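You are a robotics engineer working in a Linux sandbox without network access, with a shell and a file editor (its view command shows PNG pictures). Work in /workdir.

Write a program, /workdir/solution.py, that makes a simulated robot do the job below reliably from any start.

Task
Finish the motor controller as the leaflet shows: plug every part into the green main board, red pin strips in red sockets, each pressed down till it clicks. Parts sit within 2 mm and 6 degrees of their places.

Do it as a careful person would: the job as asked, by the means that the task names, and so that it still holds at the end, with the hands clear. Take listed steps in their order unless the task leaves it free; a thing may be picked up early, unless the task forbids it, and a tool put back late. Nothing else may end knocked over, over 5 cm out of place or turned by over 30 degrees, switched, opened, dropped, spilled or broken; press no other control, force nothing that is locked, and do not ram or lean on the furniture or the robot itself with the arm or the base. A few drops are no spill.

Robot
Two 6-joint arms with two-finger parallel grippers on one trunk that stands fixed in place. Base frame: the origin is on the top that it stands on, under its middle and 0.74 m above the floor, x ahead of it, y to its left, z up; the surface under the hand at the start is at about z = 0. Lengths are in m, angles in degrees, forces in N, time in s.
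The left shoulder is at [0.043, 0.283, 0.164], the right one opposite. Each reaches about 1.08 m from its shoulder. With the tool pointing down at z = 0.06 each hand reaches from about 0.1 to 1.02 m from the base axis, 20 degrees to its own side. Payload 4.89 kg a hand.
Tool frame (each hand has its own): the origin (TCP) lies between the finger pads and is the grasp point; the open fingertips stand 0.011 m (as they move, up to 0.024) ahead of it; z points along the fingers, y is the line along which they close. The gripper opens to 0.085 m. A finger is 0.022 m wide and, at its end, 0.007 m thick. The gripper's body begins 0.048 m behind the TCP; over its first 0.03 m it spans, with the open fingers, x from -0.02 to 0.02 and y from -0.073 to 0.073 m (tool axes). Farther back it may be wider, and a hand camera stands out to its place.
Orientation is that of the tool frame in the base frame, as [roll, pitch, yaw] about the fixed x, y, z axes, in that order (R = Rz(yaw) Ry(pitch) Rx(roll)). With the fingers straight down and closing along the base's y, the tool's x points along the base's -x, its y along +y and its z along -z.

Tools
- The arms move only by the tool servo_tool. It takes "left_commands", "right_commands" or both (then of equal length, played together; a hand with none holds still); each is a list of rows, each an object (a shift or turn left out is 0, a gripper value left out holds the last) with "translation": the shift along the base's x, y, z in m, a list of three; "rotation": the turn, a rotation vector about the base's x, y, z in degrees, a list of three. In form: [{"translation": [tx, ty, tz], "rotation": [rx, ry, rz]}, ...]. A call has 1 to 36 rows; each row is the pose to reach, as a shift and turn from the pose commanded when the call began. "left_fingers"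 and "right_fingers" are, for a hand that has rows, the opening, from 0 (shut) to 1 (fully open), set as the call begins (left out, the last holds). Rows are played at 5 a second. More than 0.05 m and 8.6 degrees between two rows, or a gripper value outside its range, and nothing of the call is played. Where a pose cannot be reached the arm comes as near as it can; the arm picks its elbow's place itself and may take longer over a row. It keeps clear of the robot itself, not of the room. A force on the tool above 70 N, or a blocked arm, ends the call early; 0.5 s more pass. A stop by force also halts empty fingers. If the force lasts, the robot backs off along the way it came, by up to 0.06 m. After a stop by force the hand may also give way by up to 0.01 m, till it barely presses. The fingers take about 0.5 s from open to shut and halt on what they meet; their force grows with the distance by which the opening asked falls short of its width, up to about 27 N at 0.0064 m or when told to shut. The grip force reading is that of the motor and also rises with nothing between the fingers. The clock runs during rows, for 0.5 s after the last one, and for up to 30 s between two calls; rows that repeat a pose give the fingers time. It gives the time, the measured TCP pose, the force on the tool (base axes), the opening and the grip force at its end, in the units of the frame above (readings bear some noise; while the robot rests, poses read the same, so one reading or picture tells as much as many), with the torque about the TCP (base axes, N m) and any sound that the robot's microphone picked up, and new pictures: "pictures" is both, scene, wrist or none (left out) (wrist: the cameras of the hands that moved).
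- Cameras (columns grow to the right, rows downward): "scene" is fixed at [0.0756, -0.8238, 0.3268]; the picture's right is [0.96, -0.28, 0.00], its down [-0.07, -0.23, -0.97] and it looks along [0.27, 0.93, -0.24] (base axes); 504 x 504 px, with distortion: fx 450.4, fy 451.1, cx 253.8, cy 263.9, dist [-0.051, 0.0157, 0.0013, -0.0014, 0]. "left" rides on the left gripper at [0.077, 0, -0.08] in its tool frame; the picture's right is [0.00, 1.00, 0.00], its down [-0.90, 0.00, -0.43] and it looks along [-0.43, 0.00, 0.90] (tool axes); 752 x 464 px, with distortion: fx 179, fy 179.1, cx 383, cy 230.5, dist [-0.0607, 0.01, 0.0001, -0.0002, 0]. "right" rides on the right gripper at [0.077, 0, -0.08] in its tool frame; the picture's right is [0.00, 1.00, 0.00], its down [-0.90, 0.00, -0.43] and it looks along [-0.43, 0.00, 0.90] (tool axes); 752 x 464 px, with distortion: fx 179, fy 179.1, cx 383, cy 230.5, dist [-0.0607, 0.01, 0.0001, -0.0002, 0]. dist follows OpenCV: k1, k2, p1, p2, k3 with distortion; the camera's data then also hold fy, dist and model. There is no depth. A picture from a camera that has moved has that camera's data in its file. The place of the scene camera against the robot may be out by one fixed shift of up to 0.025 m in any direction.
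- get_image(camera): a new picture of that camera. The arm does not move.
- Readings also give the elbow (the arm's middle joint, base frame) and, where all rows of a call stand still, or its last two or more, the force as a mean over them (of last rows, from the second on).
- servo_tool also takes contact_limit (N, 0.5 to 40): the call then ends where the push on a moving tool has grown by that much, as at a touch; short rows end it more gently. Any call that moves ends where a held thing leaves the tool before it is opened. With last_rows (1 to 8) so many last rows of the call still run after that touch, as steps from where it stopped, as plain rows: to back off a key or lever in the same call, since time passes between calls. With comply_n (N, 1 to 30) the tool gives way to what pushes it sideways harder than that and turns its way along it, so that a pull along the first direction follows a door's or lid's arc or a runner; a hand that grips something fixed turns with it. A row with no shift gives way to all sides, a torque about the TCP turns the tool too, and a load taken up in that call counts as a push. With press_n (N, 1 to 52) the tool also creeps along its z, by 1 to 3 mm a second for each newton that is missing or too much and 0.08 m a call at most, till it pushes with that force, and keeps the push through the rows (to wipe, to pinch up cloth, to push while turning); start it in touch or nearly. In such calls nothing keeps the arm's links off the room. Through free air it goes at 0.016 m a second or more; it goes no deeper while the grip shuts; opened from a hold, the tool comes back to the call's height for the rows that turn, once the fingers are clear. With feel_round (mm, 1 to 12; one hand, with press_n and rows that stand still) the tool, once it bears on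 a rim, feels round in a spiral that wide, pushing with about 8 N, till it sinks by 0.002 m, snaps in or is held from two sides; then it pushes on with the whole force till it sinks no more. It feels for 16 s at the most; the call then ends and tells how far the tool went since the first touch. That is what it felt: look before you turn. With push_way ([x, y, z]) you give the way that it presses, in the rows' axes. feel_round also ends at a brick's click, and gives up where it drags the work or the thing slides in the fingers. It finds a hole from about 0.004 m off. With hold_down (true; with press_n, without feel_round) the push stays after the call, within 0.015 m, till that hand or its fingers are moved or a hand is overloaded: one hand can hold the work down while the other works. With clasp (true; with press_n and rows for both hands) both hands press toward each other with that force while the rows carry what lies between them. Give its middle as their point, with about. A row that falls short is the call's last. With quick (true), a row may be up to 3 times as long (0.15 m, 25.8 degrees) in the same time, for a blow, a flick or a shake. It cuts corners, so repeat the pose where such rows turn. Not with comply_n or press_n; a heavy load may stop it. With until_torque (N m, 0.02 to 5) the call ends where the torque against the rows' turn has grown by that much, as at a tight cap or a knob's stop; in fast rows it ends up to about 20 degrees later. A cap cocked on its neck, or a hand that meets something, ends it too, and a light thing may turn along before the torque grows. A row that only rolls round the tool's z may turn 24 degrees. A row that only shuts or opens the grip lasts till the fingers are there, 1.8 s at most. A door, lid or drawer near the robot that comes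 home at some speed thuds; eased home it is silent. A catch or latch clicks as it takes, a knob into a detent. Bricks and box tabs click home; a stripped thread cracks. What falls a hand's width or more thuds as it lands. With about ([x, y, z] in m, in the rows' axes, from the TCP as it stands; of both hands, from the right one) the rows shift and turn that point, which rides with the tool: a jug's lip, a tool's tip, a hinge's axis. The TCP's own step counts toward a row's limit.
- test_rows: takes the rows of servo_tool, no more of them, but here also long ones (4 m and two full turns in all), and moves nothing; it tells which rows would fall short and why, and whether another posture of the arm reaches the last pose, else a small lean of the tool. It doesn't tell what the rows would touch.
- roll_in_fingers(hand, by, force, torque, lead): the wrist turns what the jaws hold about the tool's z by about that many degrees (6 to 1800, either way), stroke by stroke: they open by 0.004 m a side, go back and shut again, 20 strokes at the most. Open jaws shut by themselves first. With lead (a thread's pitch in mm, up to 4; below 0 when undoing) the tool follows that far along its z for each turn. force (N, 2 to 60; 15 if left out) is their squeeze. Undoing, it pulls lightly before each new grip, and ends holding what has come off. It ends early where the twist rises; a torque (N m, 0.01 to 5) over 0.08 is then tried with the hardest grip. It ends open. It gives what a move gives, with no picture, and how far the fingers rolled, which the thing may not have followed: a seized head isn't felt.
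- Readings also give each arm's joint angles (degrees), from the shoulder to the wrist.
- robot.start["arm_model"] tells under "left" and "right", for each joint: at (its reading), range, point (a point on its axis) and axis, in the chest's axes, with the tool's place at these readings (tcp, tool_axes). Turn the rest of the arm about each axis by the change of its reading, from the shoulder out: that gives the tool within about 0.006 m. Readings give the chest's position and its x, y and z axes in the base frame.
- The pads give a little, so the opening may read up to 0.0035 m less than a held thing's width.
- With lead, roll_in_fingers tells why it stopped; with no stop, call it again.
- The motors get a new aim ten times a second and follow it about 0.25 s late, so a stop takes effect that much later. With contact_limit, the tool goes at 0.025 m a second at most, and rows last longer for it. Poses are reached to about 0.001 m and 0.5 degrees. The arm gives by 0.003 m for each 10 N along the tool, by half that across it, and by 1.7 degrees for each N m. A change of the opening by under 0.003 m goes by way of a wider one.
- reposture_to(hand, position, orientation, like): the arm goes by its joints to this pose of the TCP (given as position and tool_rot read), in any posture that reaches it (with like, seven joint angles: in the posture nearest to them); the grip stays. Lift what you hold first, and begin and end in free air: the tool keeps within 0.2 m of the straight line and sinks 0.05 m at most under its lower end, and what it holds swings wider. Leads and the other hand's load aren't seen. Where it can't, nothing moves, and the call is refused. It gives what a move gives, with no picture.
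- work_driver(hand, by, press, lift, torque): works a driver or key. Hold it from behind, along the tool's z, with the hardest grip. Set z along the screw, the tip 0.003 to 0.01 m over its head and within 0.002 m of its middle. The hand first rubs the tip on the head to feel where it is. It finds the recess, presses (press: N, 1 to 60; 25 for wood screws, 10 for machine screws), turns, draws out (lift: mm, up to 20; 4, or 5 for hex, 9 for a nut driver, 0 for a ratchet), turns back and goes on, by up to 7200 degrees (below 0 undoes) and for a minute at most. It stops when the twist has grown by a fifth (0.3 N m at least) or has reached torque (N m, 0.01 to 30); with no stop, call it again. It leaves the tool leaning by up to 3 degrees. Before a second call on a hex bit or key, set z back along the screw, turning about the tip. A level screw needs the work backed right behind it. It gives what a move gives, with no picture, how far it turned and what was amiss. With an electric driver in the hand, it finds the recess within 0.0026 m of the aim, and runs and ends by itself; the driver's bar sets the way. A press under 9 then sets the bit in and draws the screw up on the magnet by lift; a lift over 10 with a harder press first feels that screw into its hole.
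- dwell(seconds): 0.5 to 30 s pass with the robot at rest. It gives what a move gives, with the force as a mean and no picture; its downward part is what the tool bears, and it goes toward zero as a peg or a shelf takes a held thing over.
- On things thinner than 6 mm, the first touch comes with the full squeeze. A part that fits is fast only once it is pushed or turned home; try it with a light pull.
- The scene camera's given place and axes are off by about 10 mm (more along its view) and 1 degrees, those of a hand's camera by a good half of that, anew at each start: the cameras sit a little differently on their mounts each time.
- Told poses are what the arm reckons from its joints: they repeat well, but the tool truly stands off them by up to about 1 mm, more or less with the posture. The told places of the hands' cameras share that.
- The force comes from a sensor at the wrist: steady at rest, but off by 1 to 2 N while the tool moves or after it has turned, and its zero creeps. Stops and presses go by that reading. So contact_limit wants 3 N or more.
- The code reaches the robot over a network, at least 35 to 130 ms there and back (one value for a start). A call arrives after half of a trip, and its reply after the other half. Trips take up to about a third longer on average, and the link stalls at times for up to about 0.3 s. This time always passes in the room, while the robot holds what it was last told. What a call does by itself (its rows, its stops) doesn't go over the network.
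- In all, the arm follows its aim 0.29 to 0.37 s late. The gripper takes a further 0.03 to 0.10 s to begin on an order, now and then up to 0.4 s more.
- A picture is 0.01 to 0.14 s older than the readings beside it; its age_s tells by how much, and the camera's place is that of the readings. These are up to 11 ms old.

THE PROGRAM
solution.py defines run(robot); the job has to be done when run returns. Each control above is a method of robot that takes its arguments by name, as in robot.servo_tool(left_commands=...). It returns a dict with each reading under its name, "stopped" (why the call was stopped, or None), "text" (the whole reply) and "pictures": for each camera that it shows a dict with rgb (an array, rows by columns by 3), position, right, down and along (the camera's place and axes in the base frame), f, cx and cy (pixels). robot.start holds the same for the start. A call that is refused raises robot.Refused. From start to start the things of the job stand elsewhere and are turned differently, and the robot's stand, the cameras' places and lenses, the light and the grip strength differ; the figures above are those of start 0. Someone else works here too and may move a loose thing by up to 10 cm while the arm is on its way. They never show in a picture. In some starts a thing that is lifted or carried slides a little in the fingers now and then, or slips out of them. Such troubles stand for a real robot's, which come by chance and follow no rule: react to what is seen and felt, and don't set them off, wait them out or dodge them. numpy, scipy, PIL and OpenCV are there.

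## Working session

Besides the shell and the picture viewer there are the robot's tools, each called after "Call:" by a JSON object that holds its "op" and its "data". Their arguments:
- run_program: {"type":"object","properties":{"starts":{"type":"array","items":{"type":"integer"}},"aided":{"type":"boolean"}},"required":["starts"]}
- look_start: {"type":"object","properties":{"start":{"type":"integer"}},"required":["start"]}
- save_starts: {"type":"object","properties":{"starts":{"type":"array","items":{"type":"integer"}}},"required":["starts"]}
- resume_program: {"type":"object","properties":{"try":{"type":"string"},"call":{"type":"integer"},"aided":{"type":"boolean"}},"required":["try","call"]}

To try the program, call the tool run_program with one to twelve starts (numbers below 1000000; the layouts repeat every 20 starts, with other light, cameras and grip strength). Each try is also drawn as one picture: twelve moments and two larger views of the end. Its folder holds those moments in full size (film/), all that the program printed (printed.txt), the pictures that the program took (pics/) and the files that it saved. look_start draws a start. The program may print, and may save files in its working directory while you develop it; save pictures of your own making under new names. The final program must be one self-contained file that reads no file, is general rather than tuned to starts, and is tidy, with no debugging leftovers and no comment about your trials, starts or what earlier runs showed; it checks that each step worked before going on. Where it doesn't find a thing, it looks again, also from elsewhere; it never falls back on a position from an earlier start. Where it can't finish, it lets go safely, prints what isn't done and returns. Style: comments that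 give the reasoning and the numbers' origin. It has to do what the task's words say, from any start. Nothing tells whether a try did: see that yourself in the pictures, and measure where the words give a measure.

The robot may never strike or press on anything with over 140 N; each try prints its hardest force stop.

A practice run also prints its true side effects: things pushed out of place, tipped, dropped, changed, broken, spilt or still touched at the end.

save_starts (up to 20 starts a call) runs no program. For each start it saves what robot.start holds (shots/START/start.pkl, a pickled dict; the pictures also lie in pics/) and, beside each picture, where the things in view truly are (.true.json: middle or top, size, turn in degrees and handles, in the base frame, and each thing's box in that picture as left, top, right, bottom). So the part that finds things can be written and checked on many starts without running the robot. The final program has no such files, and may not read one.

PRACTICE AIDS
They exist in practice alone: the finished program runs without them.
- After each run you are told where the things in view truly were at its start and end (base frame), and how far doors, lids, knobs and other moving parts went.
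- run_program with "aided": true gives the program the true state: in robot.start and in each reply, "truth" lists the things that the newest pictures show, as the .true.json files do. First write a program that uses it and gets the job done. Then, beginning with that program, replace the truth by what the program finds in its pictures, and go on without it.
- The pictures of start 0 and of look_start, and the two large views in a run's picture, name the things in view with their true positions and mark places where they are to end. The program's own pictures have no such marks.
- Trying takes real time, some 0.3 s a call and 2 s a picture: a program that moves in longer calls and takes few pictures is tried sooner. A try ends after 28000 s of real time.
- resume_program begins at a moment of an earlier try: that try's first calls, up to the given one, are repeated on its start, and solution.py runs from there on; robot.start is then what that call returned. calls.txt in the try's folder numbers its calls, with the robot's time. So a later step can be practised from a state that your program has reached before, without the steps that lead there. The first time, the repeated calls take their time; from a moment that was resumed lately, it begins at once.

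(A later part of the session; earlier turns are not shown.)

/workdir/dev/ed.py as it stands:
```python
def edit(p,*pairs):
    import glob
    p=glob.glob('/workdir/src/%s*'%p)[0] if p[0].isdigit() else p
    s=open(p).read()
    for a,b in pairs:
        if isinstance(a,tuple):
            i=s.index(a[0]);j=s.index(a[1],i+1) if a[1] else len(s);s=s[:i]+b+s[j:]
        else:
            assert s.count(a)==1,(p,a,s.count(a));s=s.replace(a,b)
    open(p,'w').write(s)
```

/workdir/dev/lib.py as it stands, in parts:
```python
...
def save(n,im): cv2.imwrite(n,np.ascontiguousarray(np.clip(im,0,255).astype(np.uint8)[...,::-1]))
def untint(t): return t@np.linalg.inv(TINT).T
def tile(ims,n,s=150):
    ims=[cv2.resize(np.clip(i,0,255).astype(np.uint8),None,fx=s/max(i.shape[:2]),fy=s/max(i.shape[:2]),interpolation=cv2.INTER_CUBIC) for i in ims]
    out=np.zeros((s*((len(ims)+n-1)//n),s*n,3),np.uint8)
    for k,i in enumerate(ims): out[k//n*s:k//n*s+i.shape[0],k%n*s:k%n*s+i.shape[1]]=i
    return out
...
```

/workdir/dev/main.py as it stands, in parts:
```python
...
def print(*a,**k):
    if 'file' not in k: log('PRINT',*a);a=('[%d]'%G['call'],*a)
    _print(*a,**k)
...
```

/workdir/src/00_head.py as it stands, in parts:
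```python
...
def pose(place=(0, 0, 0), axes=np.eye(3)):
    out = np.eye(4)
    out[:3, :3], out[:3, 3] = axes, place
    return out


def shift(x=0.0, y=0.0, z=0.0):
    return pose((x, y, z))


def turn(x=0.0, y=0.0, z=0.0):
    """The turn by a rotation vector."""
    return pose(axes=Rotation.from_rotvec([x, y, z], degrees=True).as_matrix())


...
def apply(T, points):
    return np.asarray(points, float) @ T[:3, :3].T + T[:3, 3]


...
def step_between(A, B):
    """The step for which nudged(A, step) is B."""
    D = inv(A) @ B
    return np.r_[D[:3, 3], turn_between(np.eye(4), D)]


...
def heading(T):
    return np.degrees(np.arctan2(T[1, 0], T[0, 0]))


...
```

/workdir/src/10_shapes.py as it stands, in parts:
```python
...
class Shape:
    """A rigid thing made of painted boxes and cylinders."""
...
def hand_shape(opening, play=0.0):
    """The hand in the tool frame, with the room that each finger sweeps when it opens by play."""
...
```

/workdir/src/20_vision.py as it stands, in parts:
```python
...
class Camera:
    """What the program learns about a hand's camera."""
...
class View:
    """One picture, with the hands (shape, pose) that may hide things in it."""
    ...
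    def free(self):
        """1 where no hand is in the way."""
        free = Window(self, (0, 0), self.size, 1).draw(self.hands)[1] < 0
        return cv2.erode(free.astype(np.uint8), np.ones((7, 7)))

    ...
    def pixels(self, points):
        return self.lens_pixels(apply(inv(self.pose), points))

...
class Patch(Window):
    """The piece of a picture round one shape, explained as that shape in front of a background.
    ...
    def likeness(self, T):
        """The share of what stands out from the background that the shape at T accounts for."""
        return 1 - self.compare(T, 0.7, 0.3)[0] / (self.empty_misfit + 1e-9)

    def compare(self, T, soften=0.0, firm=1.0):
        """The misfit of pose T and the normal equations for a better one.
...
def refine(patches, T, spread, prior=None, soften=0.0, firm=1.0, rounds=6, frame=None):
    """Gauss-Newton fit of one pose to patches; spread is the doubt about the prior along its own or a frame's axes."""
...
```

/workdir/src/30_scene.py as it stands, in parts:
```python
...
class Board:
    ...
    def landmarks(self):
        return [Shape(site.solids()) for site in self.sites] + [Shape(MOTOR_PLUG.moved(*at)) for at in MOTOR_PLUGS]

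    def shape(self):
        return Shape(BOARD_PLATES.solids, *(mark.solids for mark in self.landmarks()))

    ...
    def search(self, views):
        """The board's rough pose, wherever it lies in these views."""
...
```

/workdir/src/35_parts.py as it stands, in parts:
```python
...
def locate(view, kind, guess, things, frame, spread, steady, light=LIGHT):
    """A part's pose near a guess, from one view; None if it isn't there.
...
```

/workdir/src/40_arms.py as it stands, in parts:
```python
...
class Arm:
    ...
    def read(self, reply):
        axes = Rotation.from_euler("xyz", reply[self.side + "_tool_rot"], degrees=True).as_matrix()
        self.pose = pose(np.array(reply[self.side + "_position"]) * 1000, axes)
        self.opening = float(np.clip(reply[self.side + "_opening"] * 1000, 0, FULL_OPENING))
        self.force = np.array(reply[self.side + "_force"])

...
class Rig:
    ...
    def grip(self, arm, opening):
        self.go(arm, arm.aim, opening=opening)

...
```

```bash
cd /workdir && cat > dev/lg.sh <<'EOF'
#!/bin/bash
# lg.sh run from-pattern count
awk -v p="$2" -v m="$3" '$0~p{f=1} f{print; if(++n>=m)exit}' /workdir/runs/$1/log.txt | sed "s/{'contact_limit': /{cl/; s/'press_n': /pn/; s/'feel_round': /fr/; s/  */ /g; s/\[ /[/g; s/ \]/]/g; s/locate //; s/shown/sh/; s/stopped in row . ([a-z]* hand): //" | cut -c1-${4:-150}
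EOF
chmod +x dev/lg.sh; dev/lg.sh 011_start3 "FILL proc" 24; dev/lg.sh 011_start7 "FILL red" 16; ls runs/011_start3/pics | grep "^4[01].*png"
```

```text
[113 217] FILL processor board (-48, -5)
[117 222] identify [252.3 236.6 16.] processor board like 0.65 [251.2 234.4 14.] h92.4 l0.0 TRUE d[-0.3 0.5 0.1] y93 t0
[117 222] for_lump Ly18/0[-1. 0. 1.3] (-0.8)
[119 229] pick like 0.52 sh 1.00 raw [-0.1 -0.9 -0.9] [0.1 0. -0.3] -> [-0.2 -0.3 0.] TRUE d[-0.1 0.9 0.1] y93 t0
[120 232] l {cl5} [251.4 232.8 40.] F [0.1, -0.3, 0.3] op 25.7 
[121 233] l [251.3 232.8 40.] F [0.3, -0.8, 0.4] op 17.9 
[123 235] check_load like 0.24 sh 0.94 raw [-0.5 1. 0.3] [0.2 0.8 0.9] -> None TRUE d[0.3 0.7 0.1] y91 t1
[123 235] for_load Ly18/0[-1.3 0. 1.6] (-0.1)
[125 241] board [331.7 9.7 33.2] h-88.5 l0.3
[125 241] check_load like 0.20 sh 0.93 raw [1. -0.7 -0.5] [-0.3 3.4 0.8] -> None TRUE d[-0.3 -0.1 0.3] y-89 t1
[127 243] board [332.1 9.7 33.2] h-88.5 l0.2
[127 243] check_load like 0.10 sh 0.93 raw [1.2 -1.1 -0.9] [-0.3 3.9 0.8] -> None TRUE d[0.3 -0.5 1.1] y-89 t1
[128 245] l {cl4} [325.1 59.1 63.5] F [-2.4, 0.2, 0.4] op 17.9 ['TOUCH']
[129 248] l {pn12, fr2.5} [325. 59. 58.9] F [-0.8, 0.1, 0.9] op 17.9 ['the left tool went since the first touch: [-0.0002, 0.0001, -0.0009]', 'heard: 
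[131 251] FILL radio module (14, -5)
[135 257] identify [483.8 235.6 16.] radio module like 0.72 [485.5 231.4 14.] h117.9 l0.0 TRUE d[-0.5 0.6 0.5] y118 t0
[135 257] for_lump Lx25/0[0. 1.5 1.3] (-0.8)
[137 262] pick like 0.73 sh 1.00 raw [-0.3 -0.2 0.1] [0. -0. -0.2] -> [-0.3 -0.2 0.] TRUE d[-0.3 0.8 0.5] y118 t0
[138 265] l {cl5} [484.5 229.9 39.7] F [0.3, 0.4, 0.8] op 32.8 
[139 266] l [484.5 229.9 39.7] F [0.5, 0.3, 0.6] op 25.0 
[141 268] check_load like 0.48 sh 0.94 raw [-1.2 -0.7 0.5] [-1.2 1.2 1.] -> [0. -0.7 -1.1] TRUE d[-0.4 1. 0.7] y118 t5
[141 268] PRINT radio module: it can't be brought to its socket as it is held
[143 278] l {cl4} [439.2 -10.5 39.7] F [0.3, 0.2, 0.6] op 25.0 
[158 294] board [331.6 10.1 33.3] h-88.2 l0.3
[249 458] FILL red blade fuse (-58, -42)
[254 467] identify [457.7 -184.3 16.] red blade fuse like 0.86 [462.7 -186.5 9.9] h-120.4 l86.6 TRUE d[-0.9 -0.1 -0.1] y-120 t86
[254 467] identify [423.9 -148.4 16.] terminal block like 0.83 [423.1 -147.5 14.] h-3.1 l0.0 TRUE d[-1.1 0.6 0.2] y-3 t0
[254 467] for_lump Rx19/90[-0. -0.1 -4.2] > Ly4/15[-4.1 0. 8.2] (-4.3)
[256 473] pick like 0.89 sh 1.00 raw [-0.7 0.2 0.7] [0. -0. -0.5] -> [-0.4 0. 0.] TRUE d[-0.5 -0.2 -0.1] y-120 t86
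[257 476] r {cl5} [467.1 -189.8 34.2] F [-0.2, 0.5, -0.1] op 27.3 
[258 477] r [467.2 -189.9 34.7] F [-0.2, -0.3, 2.0] op 18.7 
[260 478] check_load like 0.59 sh 0.97 raw [-1.9 0.5 0.6] [-0.1 6.1 0.4] -> [-0. 0.4 -2.4] TRUE d[-0. -0.2 -1.4] y-121 t78
[260 478] for_load Rx19/84[-0.4 0.8 -4.6] > Ly4/15[-4.1 0. 8.2] (-1.7)
[264 486] hand_over like 0.65 sh 0.82 raw [-0.6 -0.8 0.7] [-0.3 -0.5 0.] -> [-0.2 -0.9 0.6] TRUE d[0.4 0.4 -0.8] y-171 t42
[265 489] l {cl5} [435.8 59.9 104.9] F [0.9, -0.6, -0.5] op 12.1 
[266 490] l [435.4 60. 104.9] F [0.5, 1.2, -0.7] op 5.5 
[270 497] check_load like 0.46 sh 0.84 raw [-1.1 0.2 2.1] [-0.3 0.9 0.3] -> [0. 0.2 0.7] TRUE d[0.4 -0.2 0.] y-169 t41
[270 497] for_load Ly6/14[-3.8 -0.2 9.3] (0.1)
[272 503] board [283.1 89.8 32.9] h-171.5 l0.2
[272 503] check_load like -0.25 sh 0.71 raw [0.8 0.3 0.6] [0. 3. -0.] -> None TRUE d[0.4 -0.9 0.2] y9 t4
401_left.png
402_right.png
404_left.png
405_right.png
407_left.png
408_right.png
410_left.png
411_right.png
415_right.png
417_right.png
419_right.png
```

```bash
cd /workdir && cat >> dev/lib.py <<'EOF'
def recs(run,tag=None,call=None):
    f=open(f'/workdir/runs/{run}/rec.pkl','rb')
    def fat(x):
        if isinstance(x,tuple) and x and isinstance(x[0],str):
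            if x[0]=='view':
                v=View.__new__(View);v.__dict__.update(x[2]);v.camera=Camera(x[3],x[4]);v.hands=[tuple(h) for h in fat(x[5])];v.number=x[1]
                v.rgb=cv2.imread([g for g in glob.glob(f'/workdir/runs/{run}/pics/%03d_*.png'%x[1])][0])[...,::-1].copy();return v
            if x[0]=='shape': return Shape(list(zip(*x[1:])))
            return [k for k in KINDS if k.name==x[1]][0]
        return [fat(y) for y in x] if isinstance(x,list) else x
    while True:
        try: t,c,a,truth=pickle.load(f)
        except (EOFError,pickle.UnpicklingError): return
        if tag in (None,t) and (call is None or c in np.atleast_1d(call)): yield c,fat(a),truth
def crop(v,p,r=40):
    u,w=v.pixels(np.array(p,float)).astype(int);return v.rgb[max(0,w-r):w+r,max(0,u-r):u+r]
def pair(p,T,soften=0): p.compare(T,soften,.3);return [untint(p.seen),untint(p.model)*(.6+.4*p.usable[...,None])]
EOF
cat > dev/t11.py <<'EOF'
exec(open('/workdir/dev/lib.py').read())
ims=[]
for run in ('011_start3','011_start7'):
    for c,(kind,shows,things),truth in recs(run,'yaw'):
        for v,T in shows: ims.append(crop(v,apply(T,kind.shape.middle),75)*1.5)
save('/tmp/a.png',tile(ims,4,280))
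EOF
python3 dev/t11.py
```

```text
Traceback (most recent call last):
  File "/workdir/dev/t11.py", line 4, in <module>
    for c,(kind,shows,things),truth in recs(run,'yaw'):
                                       ~~~~^^^^^^^^^^^
  File "<string>", line 54, in recs
  File "<string>", line 50, in fat
  File "<string>", line 50, in fat
  File "<string>", line 50, in fat
  File "<string>", line 47, in fat
IndexError: list index out of range
```

View /tmp/a.png

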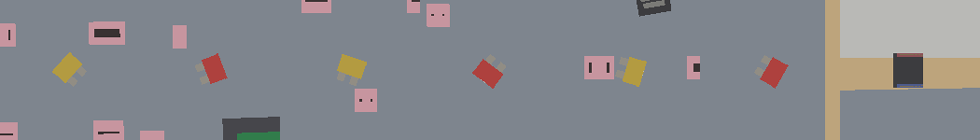

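```bash
cd /workdir && grep get_image runs/011_start3/calls.txt | cut -d' ' -f1 | (head -8; tail -22) | tr '\n' ' '; echo; ls runs/011_start3/pics | grep png | (head -11) | tr '\n' ' ';  ls runs/011_start3/pics | grep png | tail -22 | tr '\n' ' '; grep -c get_image runs/011_start3/calls.txt;  ls runs/011_start3/pics | grep -c png; du -sh runs/011_start3; df -h /workdir | tail -1
```

```text
2 3 6 8 10 12 14 17 
000_left.png 000_right.png 000_scene.png 002_left.png 003_right.png 007_left.png 010_left.png 012_left.png 015_left.png 017_left.png 021_right.png 430_left.png 431_right.png 433_left.png 434_right.png 436_left.png 437_right.png 441_right.png 443_right.png 445_right.png 449_right.png 453_left.png 455_left.png 460_right.png 462_right.png 469_right.png 471_right.png 473_right.png 477_right.png 482_left.png 484_left.png 488_right.png 490_right.png 181
184
78M	runs/011_start3
/dev/vda        252G  2.4G   79G   3% /
```

```bash
cd /workdir && head -7 runs/011_start3/calls.txt; tail -3 runs/011_start3/calls.txt | cut -c1-200; python3 - <<'EOF'
exec(open('dev/ed.py').read())
edit('dev/lib.py',("    def fat(x):","""    calls=[l for l in open(f'/workdir/runs/{run}/calls.txt') if 'servo_tool' in l or 'get_image' in l]
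    pics=dict(zip([i+1 for i,l in enumerate(calls) if 'get_image' in l],sorted(glob.glob(f'/workdir/runs/{run}/pics/*.png'),key=lambda p:int(p.split('/')[-1].split('_')[0]))[3:]))
    def fat(x):"""),("[g for g in glob.glob(f'/workdir/runs/{run}/pics/%03d_*.png'%x[1])][0]","pics[x[1]]"))
EOF
python3 dev/t11.py
```

```text
1 2.7 s servo_tool
2 2.8 s get_image
3 2.9 s get_image
4 5.7 s servo_tool
5 10.1 s servo_tool
6 10.2 s get_image
7 14.0 s servo_tool
448 827.8 s servo_tool
449 829.4 s servo_tool
450 832.9 s servo_tool
```

View /tmp/a.png

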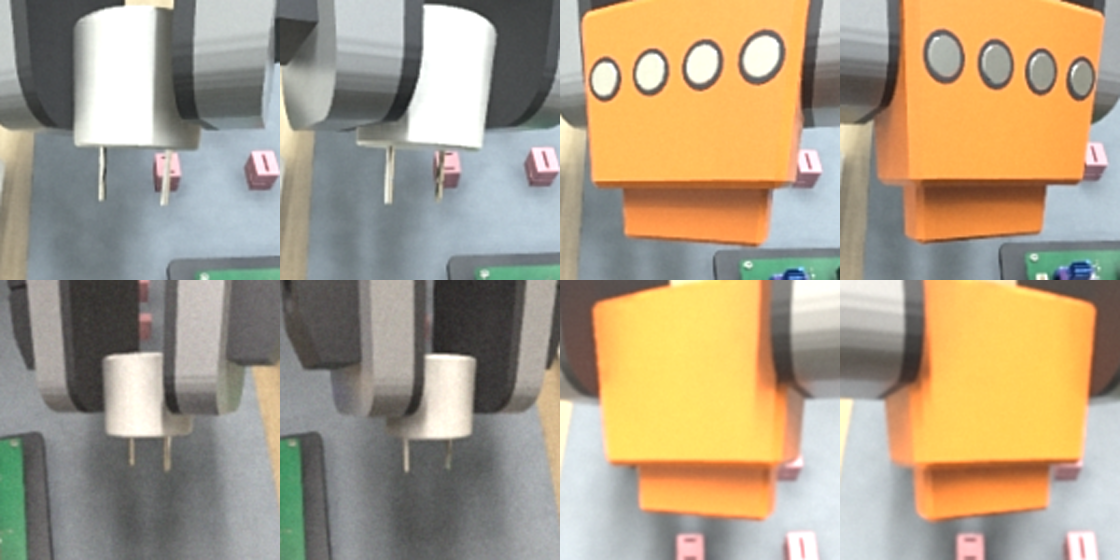

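```bash
cd /workdir && dev/lg.sh 011_start7 "FILL buz" 22 | tail -15 | grep -v board; cat > dev/t11.py <<'EOF'
exec(open('/workdir/dev/lib.py').read())
ims=[]
for run in ('011_start3','011_start7'):
    for c,(kind,shows,things),truth in recs(run,'yaw'):
      if kind.reversible:
        for v,T in shows:
            T0=T
            for soften, margin in ((4.0, 20), (1.5, 10)):
                patch = Patch(v, kind.shape, T, things, margin, 1, SHADE)
                T = refine([patch], T, (3, 3, 3, 2, 2, 0.01), soften=soften, firm=0.1).pose
            p = Patch(v, kind.shape, T, things, 6, 2, SHADE);m=np.array([p.compare(T@turn(z=y),.7,.3)[0] for y in range(-90,90,10)]);print(step_between(T0,T).round(1),m-m.min())
            ims+=pair(p,T@turn(z=-90+10*m.argmin()))
save('/tmp/a.png',tile(ims,8,140))
EOF
python3 dev/t11.py
```

```text
[489 865] l {cl5} [332.2 -35.3 42.2] F [-0.2, 0.9, -0.7] op 22.0 
[490 866] l [332.2 -35.3 42.1] F [0.1, 0.8, -0.7] op 13.6 
[492 868] check_load like -1.26 sh 0.90 raw [-0.7 0. -0.6] [0.1 2.8 -0.] -> None TRUE d[0.4 0.1 1.2] y-9 t1
[492 868] for_load Ly14/0[-0.2 0. 3.6] (0.1)
[494 879] r [441.4 -80.4 112.] F [-2.1, 0.6, 0.6] op 0.0 
[499 885] yaw -57 misfit 3.28..3.48
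[499 885] for_load Lx14/0[-0.1 -0.2 3.6] (0.1)
[502 895] check_load like -0.11 sh 0.90 raw [0. -0.3 -0.4] [-0. 2.9 0.] -> None TRUE d[-0.3 0.1 0.3] y-38 t2
[504 897] check_load like 0.18 sh 0.90 raw [-1.3 -0.5 0.6] [-0.1 3. -0.] -> None TRUE d[0.1 -0.7 1.3] y-37 t1
[505 900] l {cl4} [260.6 128.5 61.6] F [0.3, 0.0, 1.5] op 13.6 
[506 902] l {pn30} [259.7 128.5 53.7] F [-9.2, 3.9, 18.9] op 13.6 ['heard: snap']
[509 906] FILL terminal block (50, -42)
[514 915] identify [426.3 -144.8 16.] terminal block like 0.80 [423.3 -147.5 14.] h-2.5 l0.0 TRUE d[-1.3 -0.5 0.2] y-3 t0
[23.1 13.4  3.4  1.2 -3.   0.1] [0.13 0.17 0.17 0.18 0.17 0.13 0.04 0.   0.1  0.27 0.37 0.5  0.54 0.38 0.28 0.18 0.05 0.06]
[ 23.6 -18.3   3.8   4.5  -1.8  -0.1] [0.26 0.26 0.24 0.18 0.12 0.   0.01 0.09 0.19 0.24 0.27 0.26 0.24 0.21 0.18 0.17 0.21 0.24]
[ 3.8 -1.5  1.3 -7.6 -0.8 -0. ] [0.02 0.01 0.01 0.   0.   0.   0.01 0.03 0.04 0.04 0.11 0.1  0.18 0.05 0.1  0.1  0.05 0.03]
[ 32.5 -24.3  -3.6   1.5  -0.1   0. ] [0.   0.01 0.01 0.01 0.02 0.05 0.03 0.04 0.02 0.03 0.02 0.02 0.01 0.01 0.   0.   0.   0.  ]
```

View /tmp/a.png

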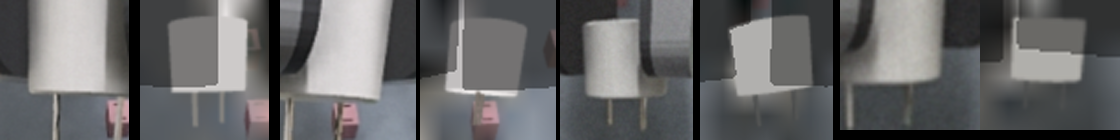

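```bash
cd /workdir && cat > dev/t12.py <<'EOF'
exec(open('/workdir/dev/lib.py').read())
ims=[]
for run,calls in (('011_start3',(49,53,123,127,141)),('011_start7',(260,270,272,492,504))):
    for c,(view,kind,guess,things,frame,*a),truth in recs(run,'locate',calls):
        locate(view,kind,guess,things,frame,*a);p,T,l=locate.last;p=Patch(view,kind.shape,T,things,12,3,SHADE);ims+=[1.6*i for i in pair(p,T)]
save('/tmp/a.png',tile(ims,10,125))
EOF
python3 dev/t12.py
```

```text
(no output)
```

View /tmp/a.png

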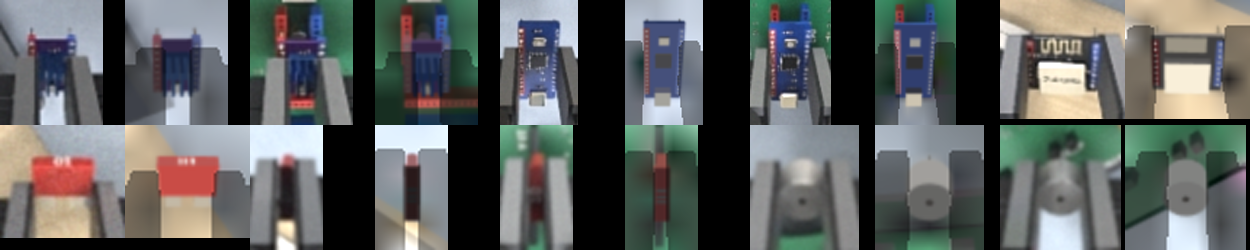

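```bash
cd /workdir && cat > solution.py <<'EOF'
exec(open('/workdir/dev/lib.py').read())
def run(robot):
    st=pickle.load(open('/workdir/shots/0/start.pkl','rb'));robot.start.setdefault('arm_model',st['arm_model'])
    g=Rig(robot);a=min(g.arms,key=lambda a:a.pose[2,3]);P=a.pose@shift(z=30);cpu=a.side=='left';w=17.8 if cpu else 18.8
    for dx,dz in (((0,-.8),(0,0),(0,.5),(0,1)) if cpu else ((0,0),(0,.8),(0,1.6),(2,.8),(2,1.6),(3.5,1.6),(-2,1.6),(-3.5,1.6))):
        out=[]
        for style in ((w-2,0),(w-6.5,),(0,)):
            g.go(a,P@shift(dx,0,dz),opening=w+8);z=a.pose[2,3]
            for o in style: g.grip(a,o);out.append('%.1f'%a.opening)
            out.append('(z%.1f%+.1f) |'%(z,a.pose[2,3]-z))
            for _ in range(2):
                try: g.grip(a,w+8);g.go(a,P@shift(dx,0,-4));break
                except Trouble: pass
        print(dx,dz,*out)
EOF
```

```text
(no output)
```

Call:
{"op": "resume_program", "data": {"try": "011_start7", "call": 112, "aided": true}}

```text
start 7: the program ran to its end; ended at 287 s after 52 calls; force stops 0; side effects: none; picture: runs/012_start7/film.png
truly, at the start (base frame, m): green main board middle [0.283, 0.09, 0.021], turned -171.0 degrees; purple stepper driver middle [0.418, 0.199, 0.019], turned 134.0 degrees; purple stepper driver middle [0.523, 0.446, 0.019], turned -154.0 degrees; purple stepper driver middle [0.442, 0.036, 0.019], turned 34.0 degrees; purple stepper driver middle [0.296, 0.277, 0.019], turned -67.0 degrees; blue processor board middle [0.25, 0.227, 0.015], turned -112.0 degrees; black radio module middle [0.487, 0.058, 0.015], turned 64.0 degrees; black relay middle [0.481, 0.177, 0.024], turned 135.0 degrees; red blade fuse middle [0.458, -0.185, 0.01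], turned -120.0 degrees; yellow blade fuse middle [0.49, -0.116, 0.01], turned -165.0 degrees; orange terminal block middle [0.422, -0.147, 0.019], turned -3.0 degrees; white buzzer middle [0.332, -0.036, 0.017], turned -8.0 degrees; motor controller leaflet middle [0.67, 0.13, 0.133], turned -90.0 degrees
truly, at the end (base frame, m): green main board middle [0.283, 0.09, 0.021], turned -171.0 degrees; purple stepper driver middle [0.308, 0.06, 0.038], turned -172.0 degrees; purple stepper driver middle [0.229, 0.048, 0.038], turned -172.0 degrees; purple stepper driver middle [0.348, 0.066, 0.038], turned -171.0 degrees; purple stepper driver middle [0.269, 0.054, 0.038], turned -171.0 degrees; blue processor board middle [0.25, 0.227, 0.015], turned -112.0 degrees; black radio module middle [0.487, 0.057, 0.015], turned 64.0 degrees; black relay middle [0.481, 0.177, 0.024], turned 135.0 degrees; red blade fuse middle [0.458, -0.185, 0.01], turned -120.0 degrees; yellow blade fuse middle [0.49, -0.116, 0.01], turned -165.0 degrees; orange terminal block middle [0.422, -0.147, 0.019], turned -3.0 degrees; white buzzer middle [0.332, -0.036, 0.017], turned -8.0 degrees; grey work mat middle [0.376, 0.139, 0.013], turned -89.0 degrees; motor controller leaflet middle [0.67, 0.13, 0.133], turned -90.0 degrees
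0 -0.8 14.1 0.0 (z40.6+1.2) | 10.8 (z40.9+1.1) | 0.0 (z40.7+1.1) |
0 0 16.5 0.0 (z40.4+1.1) | 11.2 (z40.2+1.7) | 0.0 (z40.5+1.1) |
0 0.5 16.1 0.0 (z40.0+1.6) | 10.8 (z40.5+1.5) | 0.0 (z39.7+1.9) |
0 1 16.5 0.0 (z39.7+1.8) | 10.8 (z40.4+1.4) | 18.5 (z39.4+0.0) |
```

Call:
{"op": "resume_program", "data": {"try": "011_start3", "call": 205, "aided": true}}

```text
start 3: the program ran to its end; ended at 551 s after 104 calls; force stops 0; side effects: none; picture: runs/013_start3/film.png
truly, at the start (base frame, m): green main board middle [0.331, 0.01, 0.021], turned -88.0 degrees; purple stepper driver middle [0.436, 0.18, 0.019], turned 85.0 degrees; purple stepper driver middle [0.334, 0.14, 0.019], turned 66.0 degrees; purple stepper driver middle [0.197, -0.035, 0.019], turned 49.0 degrees; purple stepper driver middle [0.369, 0.301, 0.019], turned -79.0 degrees; blue processor board middle [0.251, 0.234, 0.015], turned 93.0 degrees; black radio module middle [0.485, 0.232, 0.015], turned 118.0 degrees; black relay middle [0.214, 0.07, 0.024], turned 113.0 degrees; red blade fuse middle [0.222, -0.143, 0.01], turned 119.0 degrees; yellow blade fuse middle [0.185, -0.128, 0.01], turned -130.0 degrees; orange terminal block middle [0.353, -0.223, 0.019], turned -32.0 degrees; white buzzer middle [0.443, -0.137, 0.017], turned -137.0 degrees; motor controller leaflet middle [0.62, 0.03, 0.133], turned -90.0 degrees; grey work mat middle [0.326, 0.01, 0.013], turned -88.0 degrees
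truly, at the end (base frame, m): green main board middle [0.331, 0.01, 0.021], turned -88.0 degrees; purple stepper driver middle [0.365, -0.009, 0.038], turned -88.0 degrees; purple stepper driver middle [0.362, 0.071, 0.038], turned -88.0 degrees; purple stepper driver middle [0.366, -0.049, 0.038], turned -88.0 degrees; blue processor board middle [0.325, 0.058, 0.034], turned -89.0 degrees; black radio module middle [0.327, -0.004, 0.034], turned -88.0 degrees; black relay middle [0.329, -0.05, 0.043], turned -88.0 degrees; red blade fuse middle [0.221, -0.145, 0.01], turned 120.0 degrees; yellow blade fuse middle [0.185, -0.128, 0.01], turned -130.0 degrees; orange terminal block middle [0.353, -0.223, 0.019], turned -32.0 degrees; white buzzer middle [0.443, -0.137, 0.017], turned -137.0 degrees; grey work mat middle [0.327, 0.01, 0.013], turned -88.0 degrees; motor controller leaflet middle [0.62, 0.03, 0.133], turned -90.0 degrees
0 0 17.2 0.0 (z33.9+1.4) | 12.1 (z33.3+2.4) | 19.5 (z33.9-0.1) |
0 0.8 17.2 0.0 (z33.7+1.8) | 12.1 (z33.4+2.5) | 19.1 (z32.9+0.2) |
0 1.6 18.7 18.7 (z32.4+0.6) | 18.7 (z32.4+0.9) | 18.7 (z32.7+0.3) |
2 0.8 18.7 18.7 (z32.7+0.2) | 12.1 (z33.3+2.3) | 0.0 (z33.5+1.7) |
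2 1.6 18.7 18.7 (z32.5+0.4) | 18.7 (z32.2+0.5) | 18.7 (z32.5+0.4) |
3.5 1.6 18.7 18.7 (z32.4+0.5) | 18.7 (z32.3+0.5) | 18.7 (z32.3+0.5) |
-2 1.6 18.7 18.7 (z32.6+0.3) | 18.7 (z32.6+0.3) | 18.7 (z32.9+0.1) |
-3.5 1.6 19.1 19.1 (z32.6+0.3) | 19.1 (z32.9+0.1) | 19.1 (z32.5+0.4) |
```

```bash
cd /workdir
cat > dev/t13.py <<'EOF'
exec(open('/workdir/dev/lib.py').read())
import json
ims=[]
def trace(v,b,T):
    for soften, margin, fine in ((2.0, 10, 1), (1.0, 6, 2), (0.0, 4, RAYS)):
        P=[Patch(v,m,T,(),margin,fine) for m in b.landmarks()];print(np.array([p.shown for p in P]).round(1)) if soften==2 else 0;P=[p for p in P if p.shown>.8]
        if not P: break
        T=refine(P,T,(10,10,8,1,1,5),soften=soften,firm=.03+soften/2).pose
    print('  ',T[:3,3],heading(T),np.array([p.likeness(T) for p in P]))
    ims.append(v.rgb*(.7+.3*v.free[...,None]))
for c,(V,T,f),truth in recs('011_start7','board',274):
    b=Board()
    for s,x in zip(b.sites,f): s.filled=x
    trace(V[0],b,T)
for p in sorted(glob.glob('runs/011_start16/pics/*right.png'))[2:]:
    d=json.load(open(p[:-3]+'json'));d['rgb']=cv2.imread(p)[...,::-1].copy()
    v=View(d,Camera(),[]);tool=v.pose@inv(pose((77,0,-80),np.array([[0,1,0],[-.9,0,-.43],[-.43,0,.9]]).T));v.hands=[(hand_shape(25),tool)];b=Board();T=b.search([v]);print(p[-14:],T[:3,3],heading(T));trace(v,b,T)
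save('/tmp/a.png',tile(ims,3,400)[:650])
EOF
python3 dev/t13.py
```

```text
[1.  0.7 0.  0.  1.  0.  0.  0.3 1.  1.  0.6 1.  1.  0.  0. ]
   [283.17  89.44  32.44] -171.46421086552152 [0.61 0.5  0.17 0.13 0.25 0.34]
/021_right.png [205.   87.5  33.1] 89.99999999999999
[1.  1.  1.  0.3 1.  1.  0.8 1.  1.  1.  0.4 1.  1.  1.  0.5]
   [204.01  85.94  31.35] 86.5291166854131 [ -2.68  -2.31  -5.17  -1.21  -1.27  -3.34  -1.84  -0.27 -39.82 -59.33 -84.98]
/024_right.png [475.  -42.5  33.1] 108.0
[0.9 0.6 0.  0.  0.  0.  0.  0.  0.  0.  0.  1.  1.  0.  0. ]
   [518.78 -62.33   3.9 ] 108.45140020158559 [-788.16  -51.08   -2.37]
/026_right.png [332.5   7.5  33.1] -14.000000000000007
[1.  0.9 0.  0.  1.  0.  0.  1.  1.  0.  0.  1.  0.1 0.  0.8]
   [343.09   1.29  13.47] -9.41766593596823 [ -1.21  -1.77  -0.32  -2.52 -21.53  -1.54]
/029_right.png [252.5 -12.5  33.1] -94.00000000000001
[1.  0.8 1.  0.6 1.  0.2 0.  1.  1.  1.  0.5 1.  0.  1.  1. ]
   [251.84 -17.68  20.5 ] -96.48233555485805 [ -0.24  -0.19  -3.14  -1.07  -0.37  -0.34  -0.69 -11.46  -0.19 -60.    -0.07]
```

View /tmp/a.png

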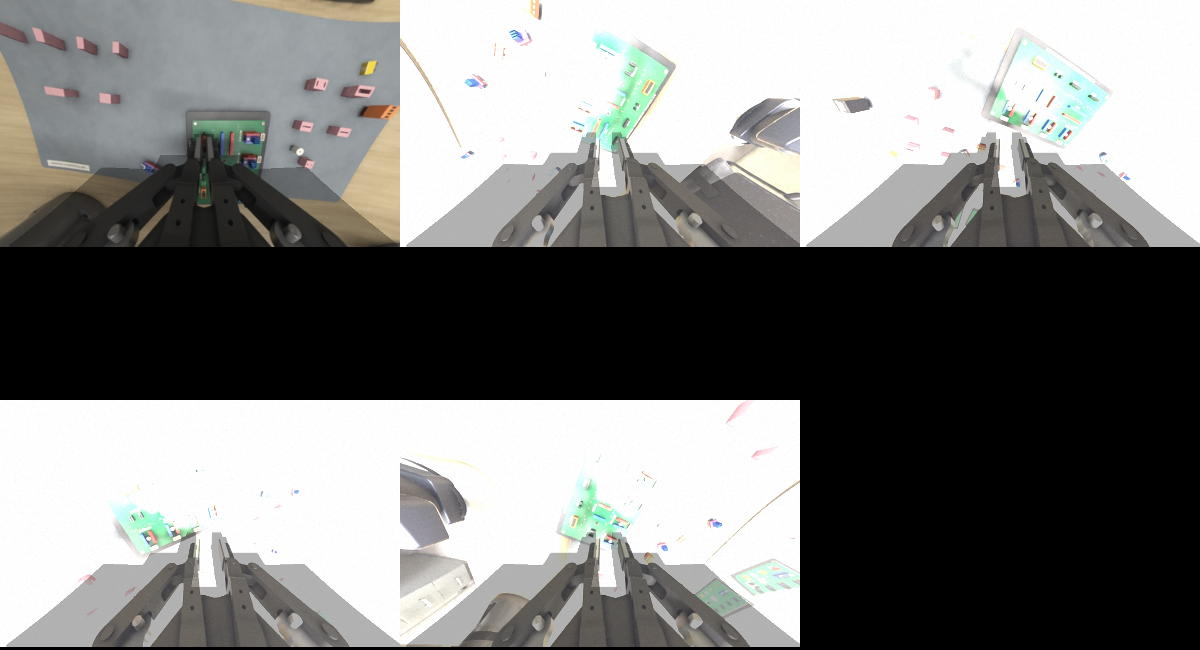

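```bash
cd /workdir && python3 - <<'EOF'
import cv2,glob,numpy as np,json
def st(p): i=cv2.imread(p);return '%d/%d'%(i.mean(),100*(i.min(2)>245).mean())
key=lambda p:int(p.split('/')[-1].split('_')[0])
for r in ('011_start16','011_start7','011_start3'):
    for h in ('left','right'):
        P=sorted(glob.glob(f'runs/{r}/pics/*{h}.png'),key=key);print(r,h,len(P),' '.join(st(p) for p in (P[:12]+P[12::9])))
for h in ('left','right'): print(h,' '.join(st(f'shots/{s}/pics/000_{h}.png') for s in range(20)))
print(open('runs/011_start16/pics/021_right.json').read()[:600].replace('\n','').replace('  ',''))
ims=[cv2.resize(cv2.imread(f'runs/011_start16/pics/{n}.png'),None,fx=.45,fy=.45) for n in ('000_right','003_right','002_left')];cv2.imwrite('/tmp/a.png',np.hstack(ims))
EOF
```

```text
011_start16 left 7 105/0 102/0 89/0 101/0 89/0 108/0 97/0
011_start16 right 6 237/83 234/79 227/67 233/77 237/83 227/68
011_start7 left 125 127/0 115/0 105/0 120/0 129/0 139/0 122/0 120/0 111/0 125/0 126/0 109/0 119/0 110/0 132/0 121/0 139/0 120/0 119/0 118/0 128/0 120/0 126/0 130/0 120/0
011_start7 right 86 118/0 125/0 90/0 108/0 101/0 96/0 110/0 110/0 112/0 113/0 106/0 113/0 105/0 120/0 122/0 91/0 107/0 101/0 105/0 116/0 88/0
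011_start3 left 92 109/0 101/0 102/0 110/0 103/0 109/0 121/0 111/0 110/0 101/0 106/0 102/0 108/0 104/0 106/0 108/0 103/0 111/0 102/0 100/0 115/0
011_start3 right 91 124/0 127/0 87/0 97/0 102/0 91/0 105/0 104/0 105/0 116/0 115/0 112/0 110/0 107/0 108/0 108/0 109/0 117/0 106/0 120/0 93/0
left 122/0 109/0 80/0 109/0 93/0 107/0 143/0 127/0 115/0 118/0 138/0 136/0 138/0 120/0 109/0 99/0 105/0 96/0 120/0 112/0
right 132/0 107/0 119/0 124/0 114/0 103/0 141/0 118/0 128/0 123/0 101/0 124/0 126/0 117/0 119/0 114/0 237/83 103/0 130/0 120/0
{"position": [0.2626, 0.0391, 0.1732], "right": [-0.9396, -0.3421, -0.0007], "down": [-0.3088, 0.8472, 0.4323], "along": [-0.1474, 0.4064, -0.9017], "f": 179.0, "cx": 383.0, "cy": 230.5, "fy": 179.1, "dist": [-0.0607, 0.01, 0.0001, -0.0002, 0], "model": "radial", "age_s": 0.033}
```

View /tmp/a.png

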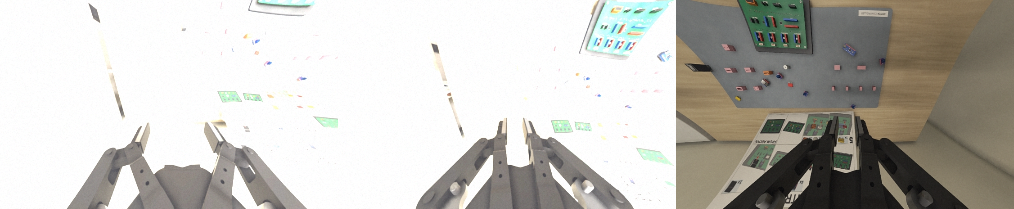

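Call:
{"op": "save_starts", "data": {"starts": [36,56,76,96,20,21,22,23,24,25,26,27,28,29,30,31,32,33,34,35]}}

```text
shots/36: start.pkl, pics/000_scene.true.json, pics/000_right.true.json, pics/000_left.true.json
shots/56: start.pkl, pics/000_scene.true.json, pics/000_right.true.json, pics/000_left.true.json
shots/76: start.pkl, pics/000_scene.true.json, pics/000_right.true.json, pics/000_left.true.json
shots/96: start.pkl, pics/000_scene.true.json, pics/000_right.true.json, pics/000_left.true.json
shots/20: start.pkl, pics/000_scene.true.json, pics/000_right.true.json, pics/000_left.true.json
shots/21: start.pkl, pics/000_scene.true.json, pics/000_right.true.json, pics/000_left.true.json
shots/22: start.pkl, pics/000_scene.true.json, pics/000_right.true.json, pics/000_left.true.json
shots/23: start.pkl, pics/000_scene.true.json, pics/000_right.true.json, pics/000_left.true.json
shots/24: start.pkl, pics/000_scene.true.json, pics/000_right.true.json, pics/000_left.true.json
shots/25: start.pkl, pics/000_scene.true.json, pics/000_right.true.json, pics/000_left.true.json
shots/26: start.pkl, pics/000_scene.true.json, pics/000_right.true.json, pics/000_left.true.json
shots/27: start.pkl, pics/000_scene.true.json, pics/000_right.true.json, pics/000_left.true.json
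shots/28: start.pkl, pics/000_scene.true.json, pics/000_right.true.json, pics/000_left.true.json
shots/29: start.pkl, pics/000_scene.true.json, pics/000_right.true.json, pics/000_left.true.json
shots/30: start.pkl, pics/000_scene.true.json, pics/000_right.true.json, pics/000_left.true.json
shots/31: start.pkl, pics/000_scene.true.json, pics/000_right.true.json, pics/000_left.true.json
shots/32: start.pkl, pics/000_scene.true.json, pics/000_right.true.json, pics/000_left.true.json
shots/33: start.pkl, pics/000_scene.true.json, pics/000_right.true.json, pics/000_left.true.json
shots/34: start.pkl, pics/000_scene.true.json, pics/000_right.true.json, pics/000_left.true.json
shots/35: start.pkl, pics/000_scene.true.json, pics/000_right.true.json, pics/000_left.true.json
```

Call:
{"op": "save_starts", "data": {"starts": [37,38,39,40,41,42,43,44,45,46,47,48,49,50,51,52,53,54,55,57]}}

```text
shots/37: start.pkl, pics/000_scene.true.json, pics/000_right.true.json, pics/000_left.true.json
shots/38: start.pkl, pics/000_scene.true.json, pics/000_right.true.json, pics/000_left.true.json
shots/39: start.pkl, pics/000_scene.true.json, pics/000_right.true.json, pics/000_left.true.json
shots/40: start.pkl, pics/000_scene.true.json, pics/000_right.true.json, pics/000_left.true.json
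shots/41: start.pkl, pics/000_scene.true.json, pics/000_right.true.json, pics/000_left.true.json
shots/42: start.pkl, pics/000_scene.true.json, pics/000_right.true.json, pics/000_left.true.json
shots/43: start.pkl, pics/000_scene.true.json, pics/000_right.true.json, pics/000_left.true.json
shots/44: start.pkl, pics/000_scene.true.json, pics/000_right.true.json, pics/000_left.true.json
shots/45: start.pkl, pics/000_scene.true.json, pics/000_right.true.json, pics/000_left.true.json
shots/46: start.pkl, pics/000_scene.true.json, pics/000_right.true.json, pics/000_left.true.json
shots/47: start.pkl, pics/000_scene.true.json, pics/000_right.true.json, pics/000_left.true.json
shots/48: start.pkl, pics/000_scene.true.json, pics/000_right.true.json, pics/000_left.true.json
shots/49: start.pkl, pics/000_scene.true.json, pics/000_right.true.json, pics/000_left.true.json
shots/50: start.pkl, pics/000_scene.true.json, pics/000_right.true.json, pics/000_left.true.json
shots/51: start.pkl, pics/000_scene.true.json, pics/000_right.true.json, pics/000_left.true.json
shots/52: start.pkl, pics/000_scene.true.json, pics/000_right.true.json, pics/000_left.true.json
shots/53: start.pkl, pics/000_scene.true.json, pics/000_right.true.json, pics/000_left.true.json
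shots/54: start.pkl, pics/000_scene.true.json, pics/000_right.true.json, pics/000_left.true.json
shots/55: start.pkl, pics/000_scene.true.json, pics/000_right.true.json, pics/000_left.true.json
shots/57: start.pkl, pics/000_scene.true.json, pics/000_right.true.json, pics/000_left.true.json
```

```bash
cd /workdir && cat > dev/t14.py <<'EOF'
import cv2,glob,numpy as np,os
S=sorted(int(s) for s in os.listdir('shots'));print(len(S))
for h in ('left','right','scene'):
    m={s:int(cv2.imread(f'shots/{s}/pics/000_{h}.png').mean()) for s in S};o=sorted(m,key=m.get);print(h,[(s,m[s]) for s in o[:3]+o[-6:]])
EOF
python3 dev/t14.py
```

```text
60
left [(2, 80), (41, 80), (32, 91), (35, 138), (23, 141), (6, 143), (21, 145), (51, 145), (24, 180)]
right [(32, 95), (56, 98), (10, 101), (35, 140), (6, 141), (39, 143), (51, 145), (26, 148), (16, 237)]
scene [(32, 92), (2, 97), (22, 97), (12, 135), (30, 137), (11, 138), (51, 141), (47, 143), (42, 144)]
```

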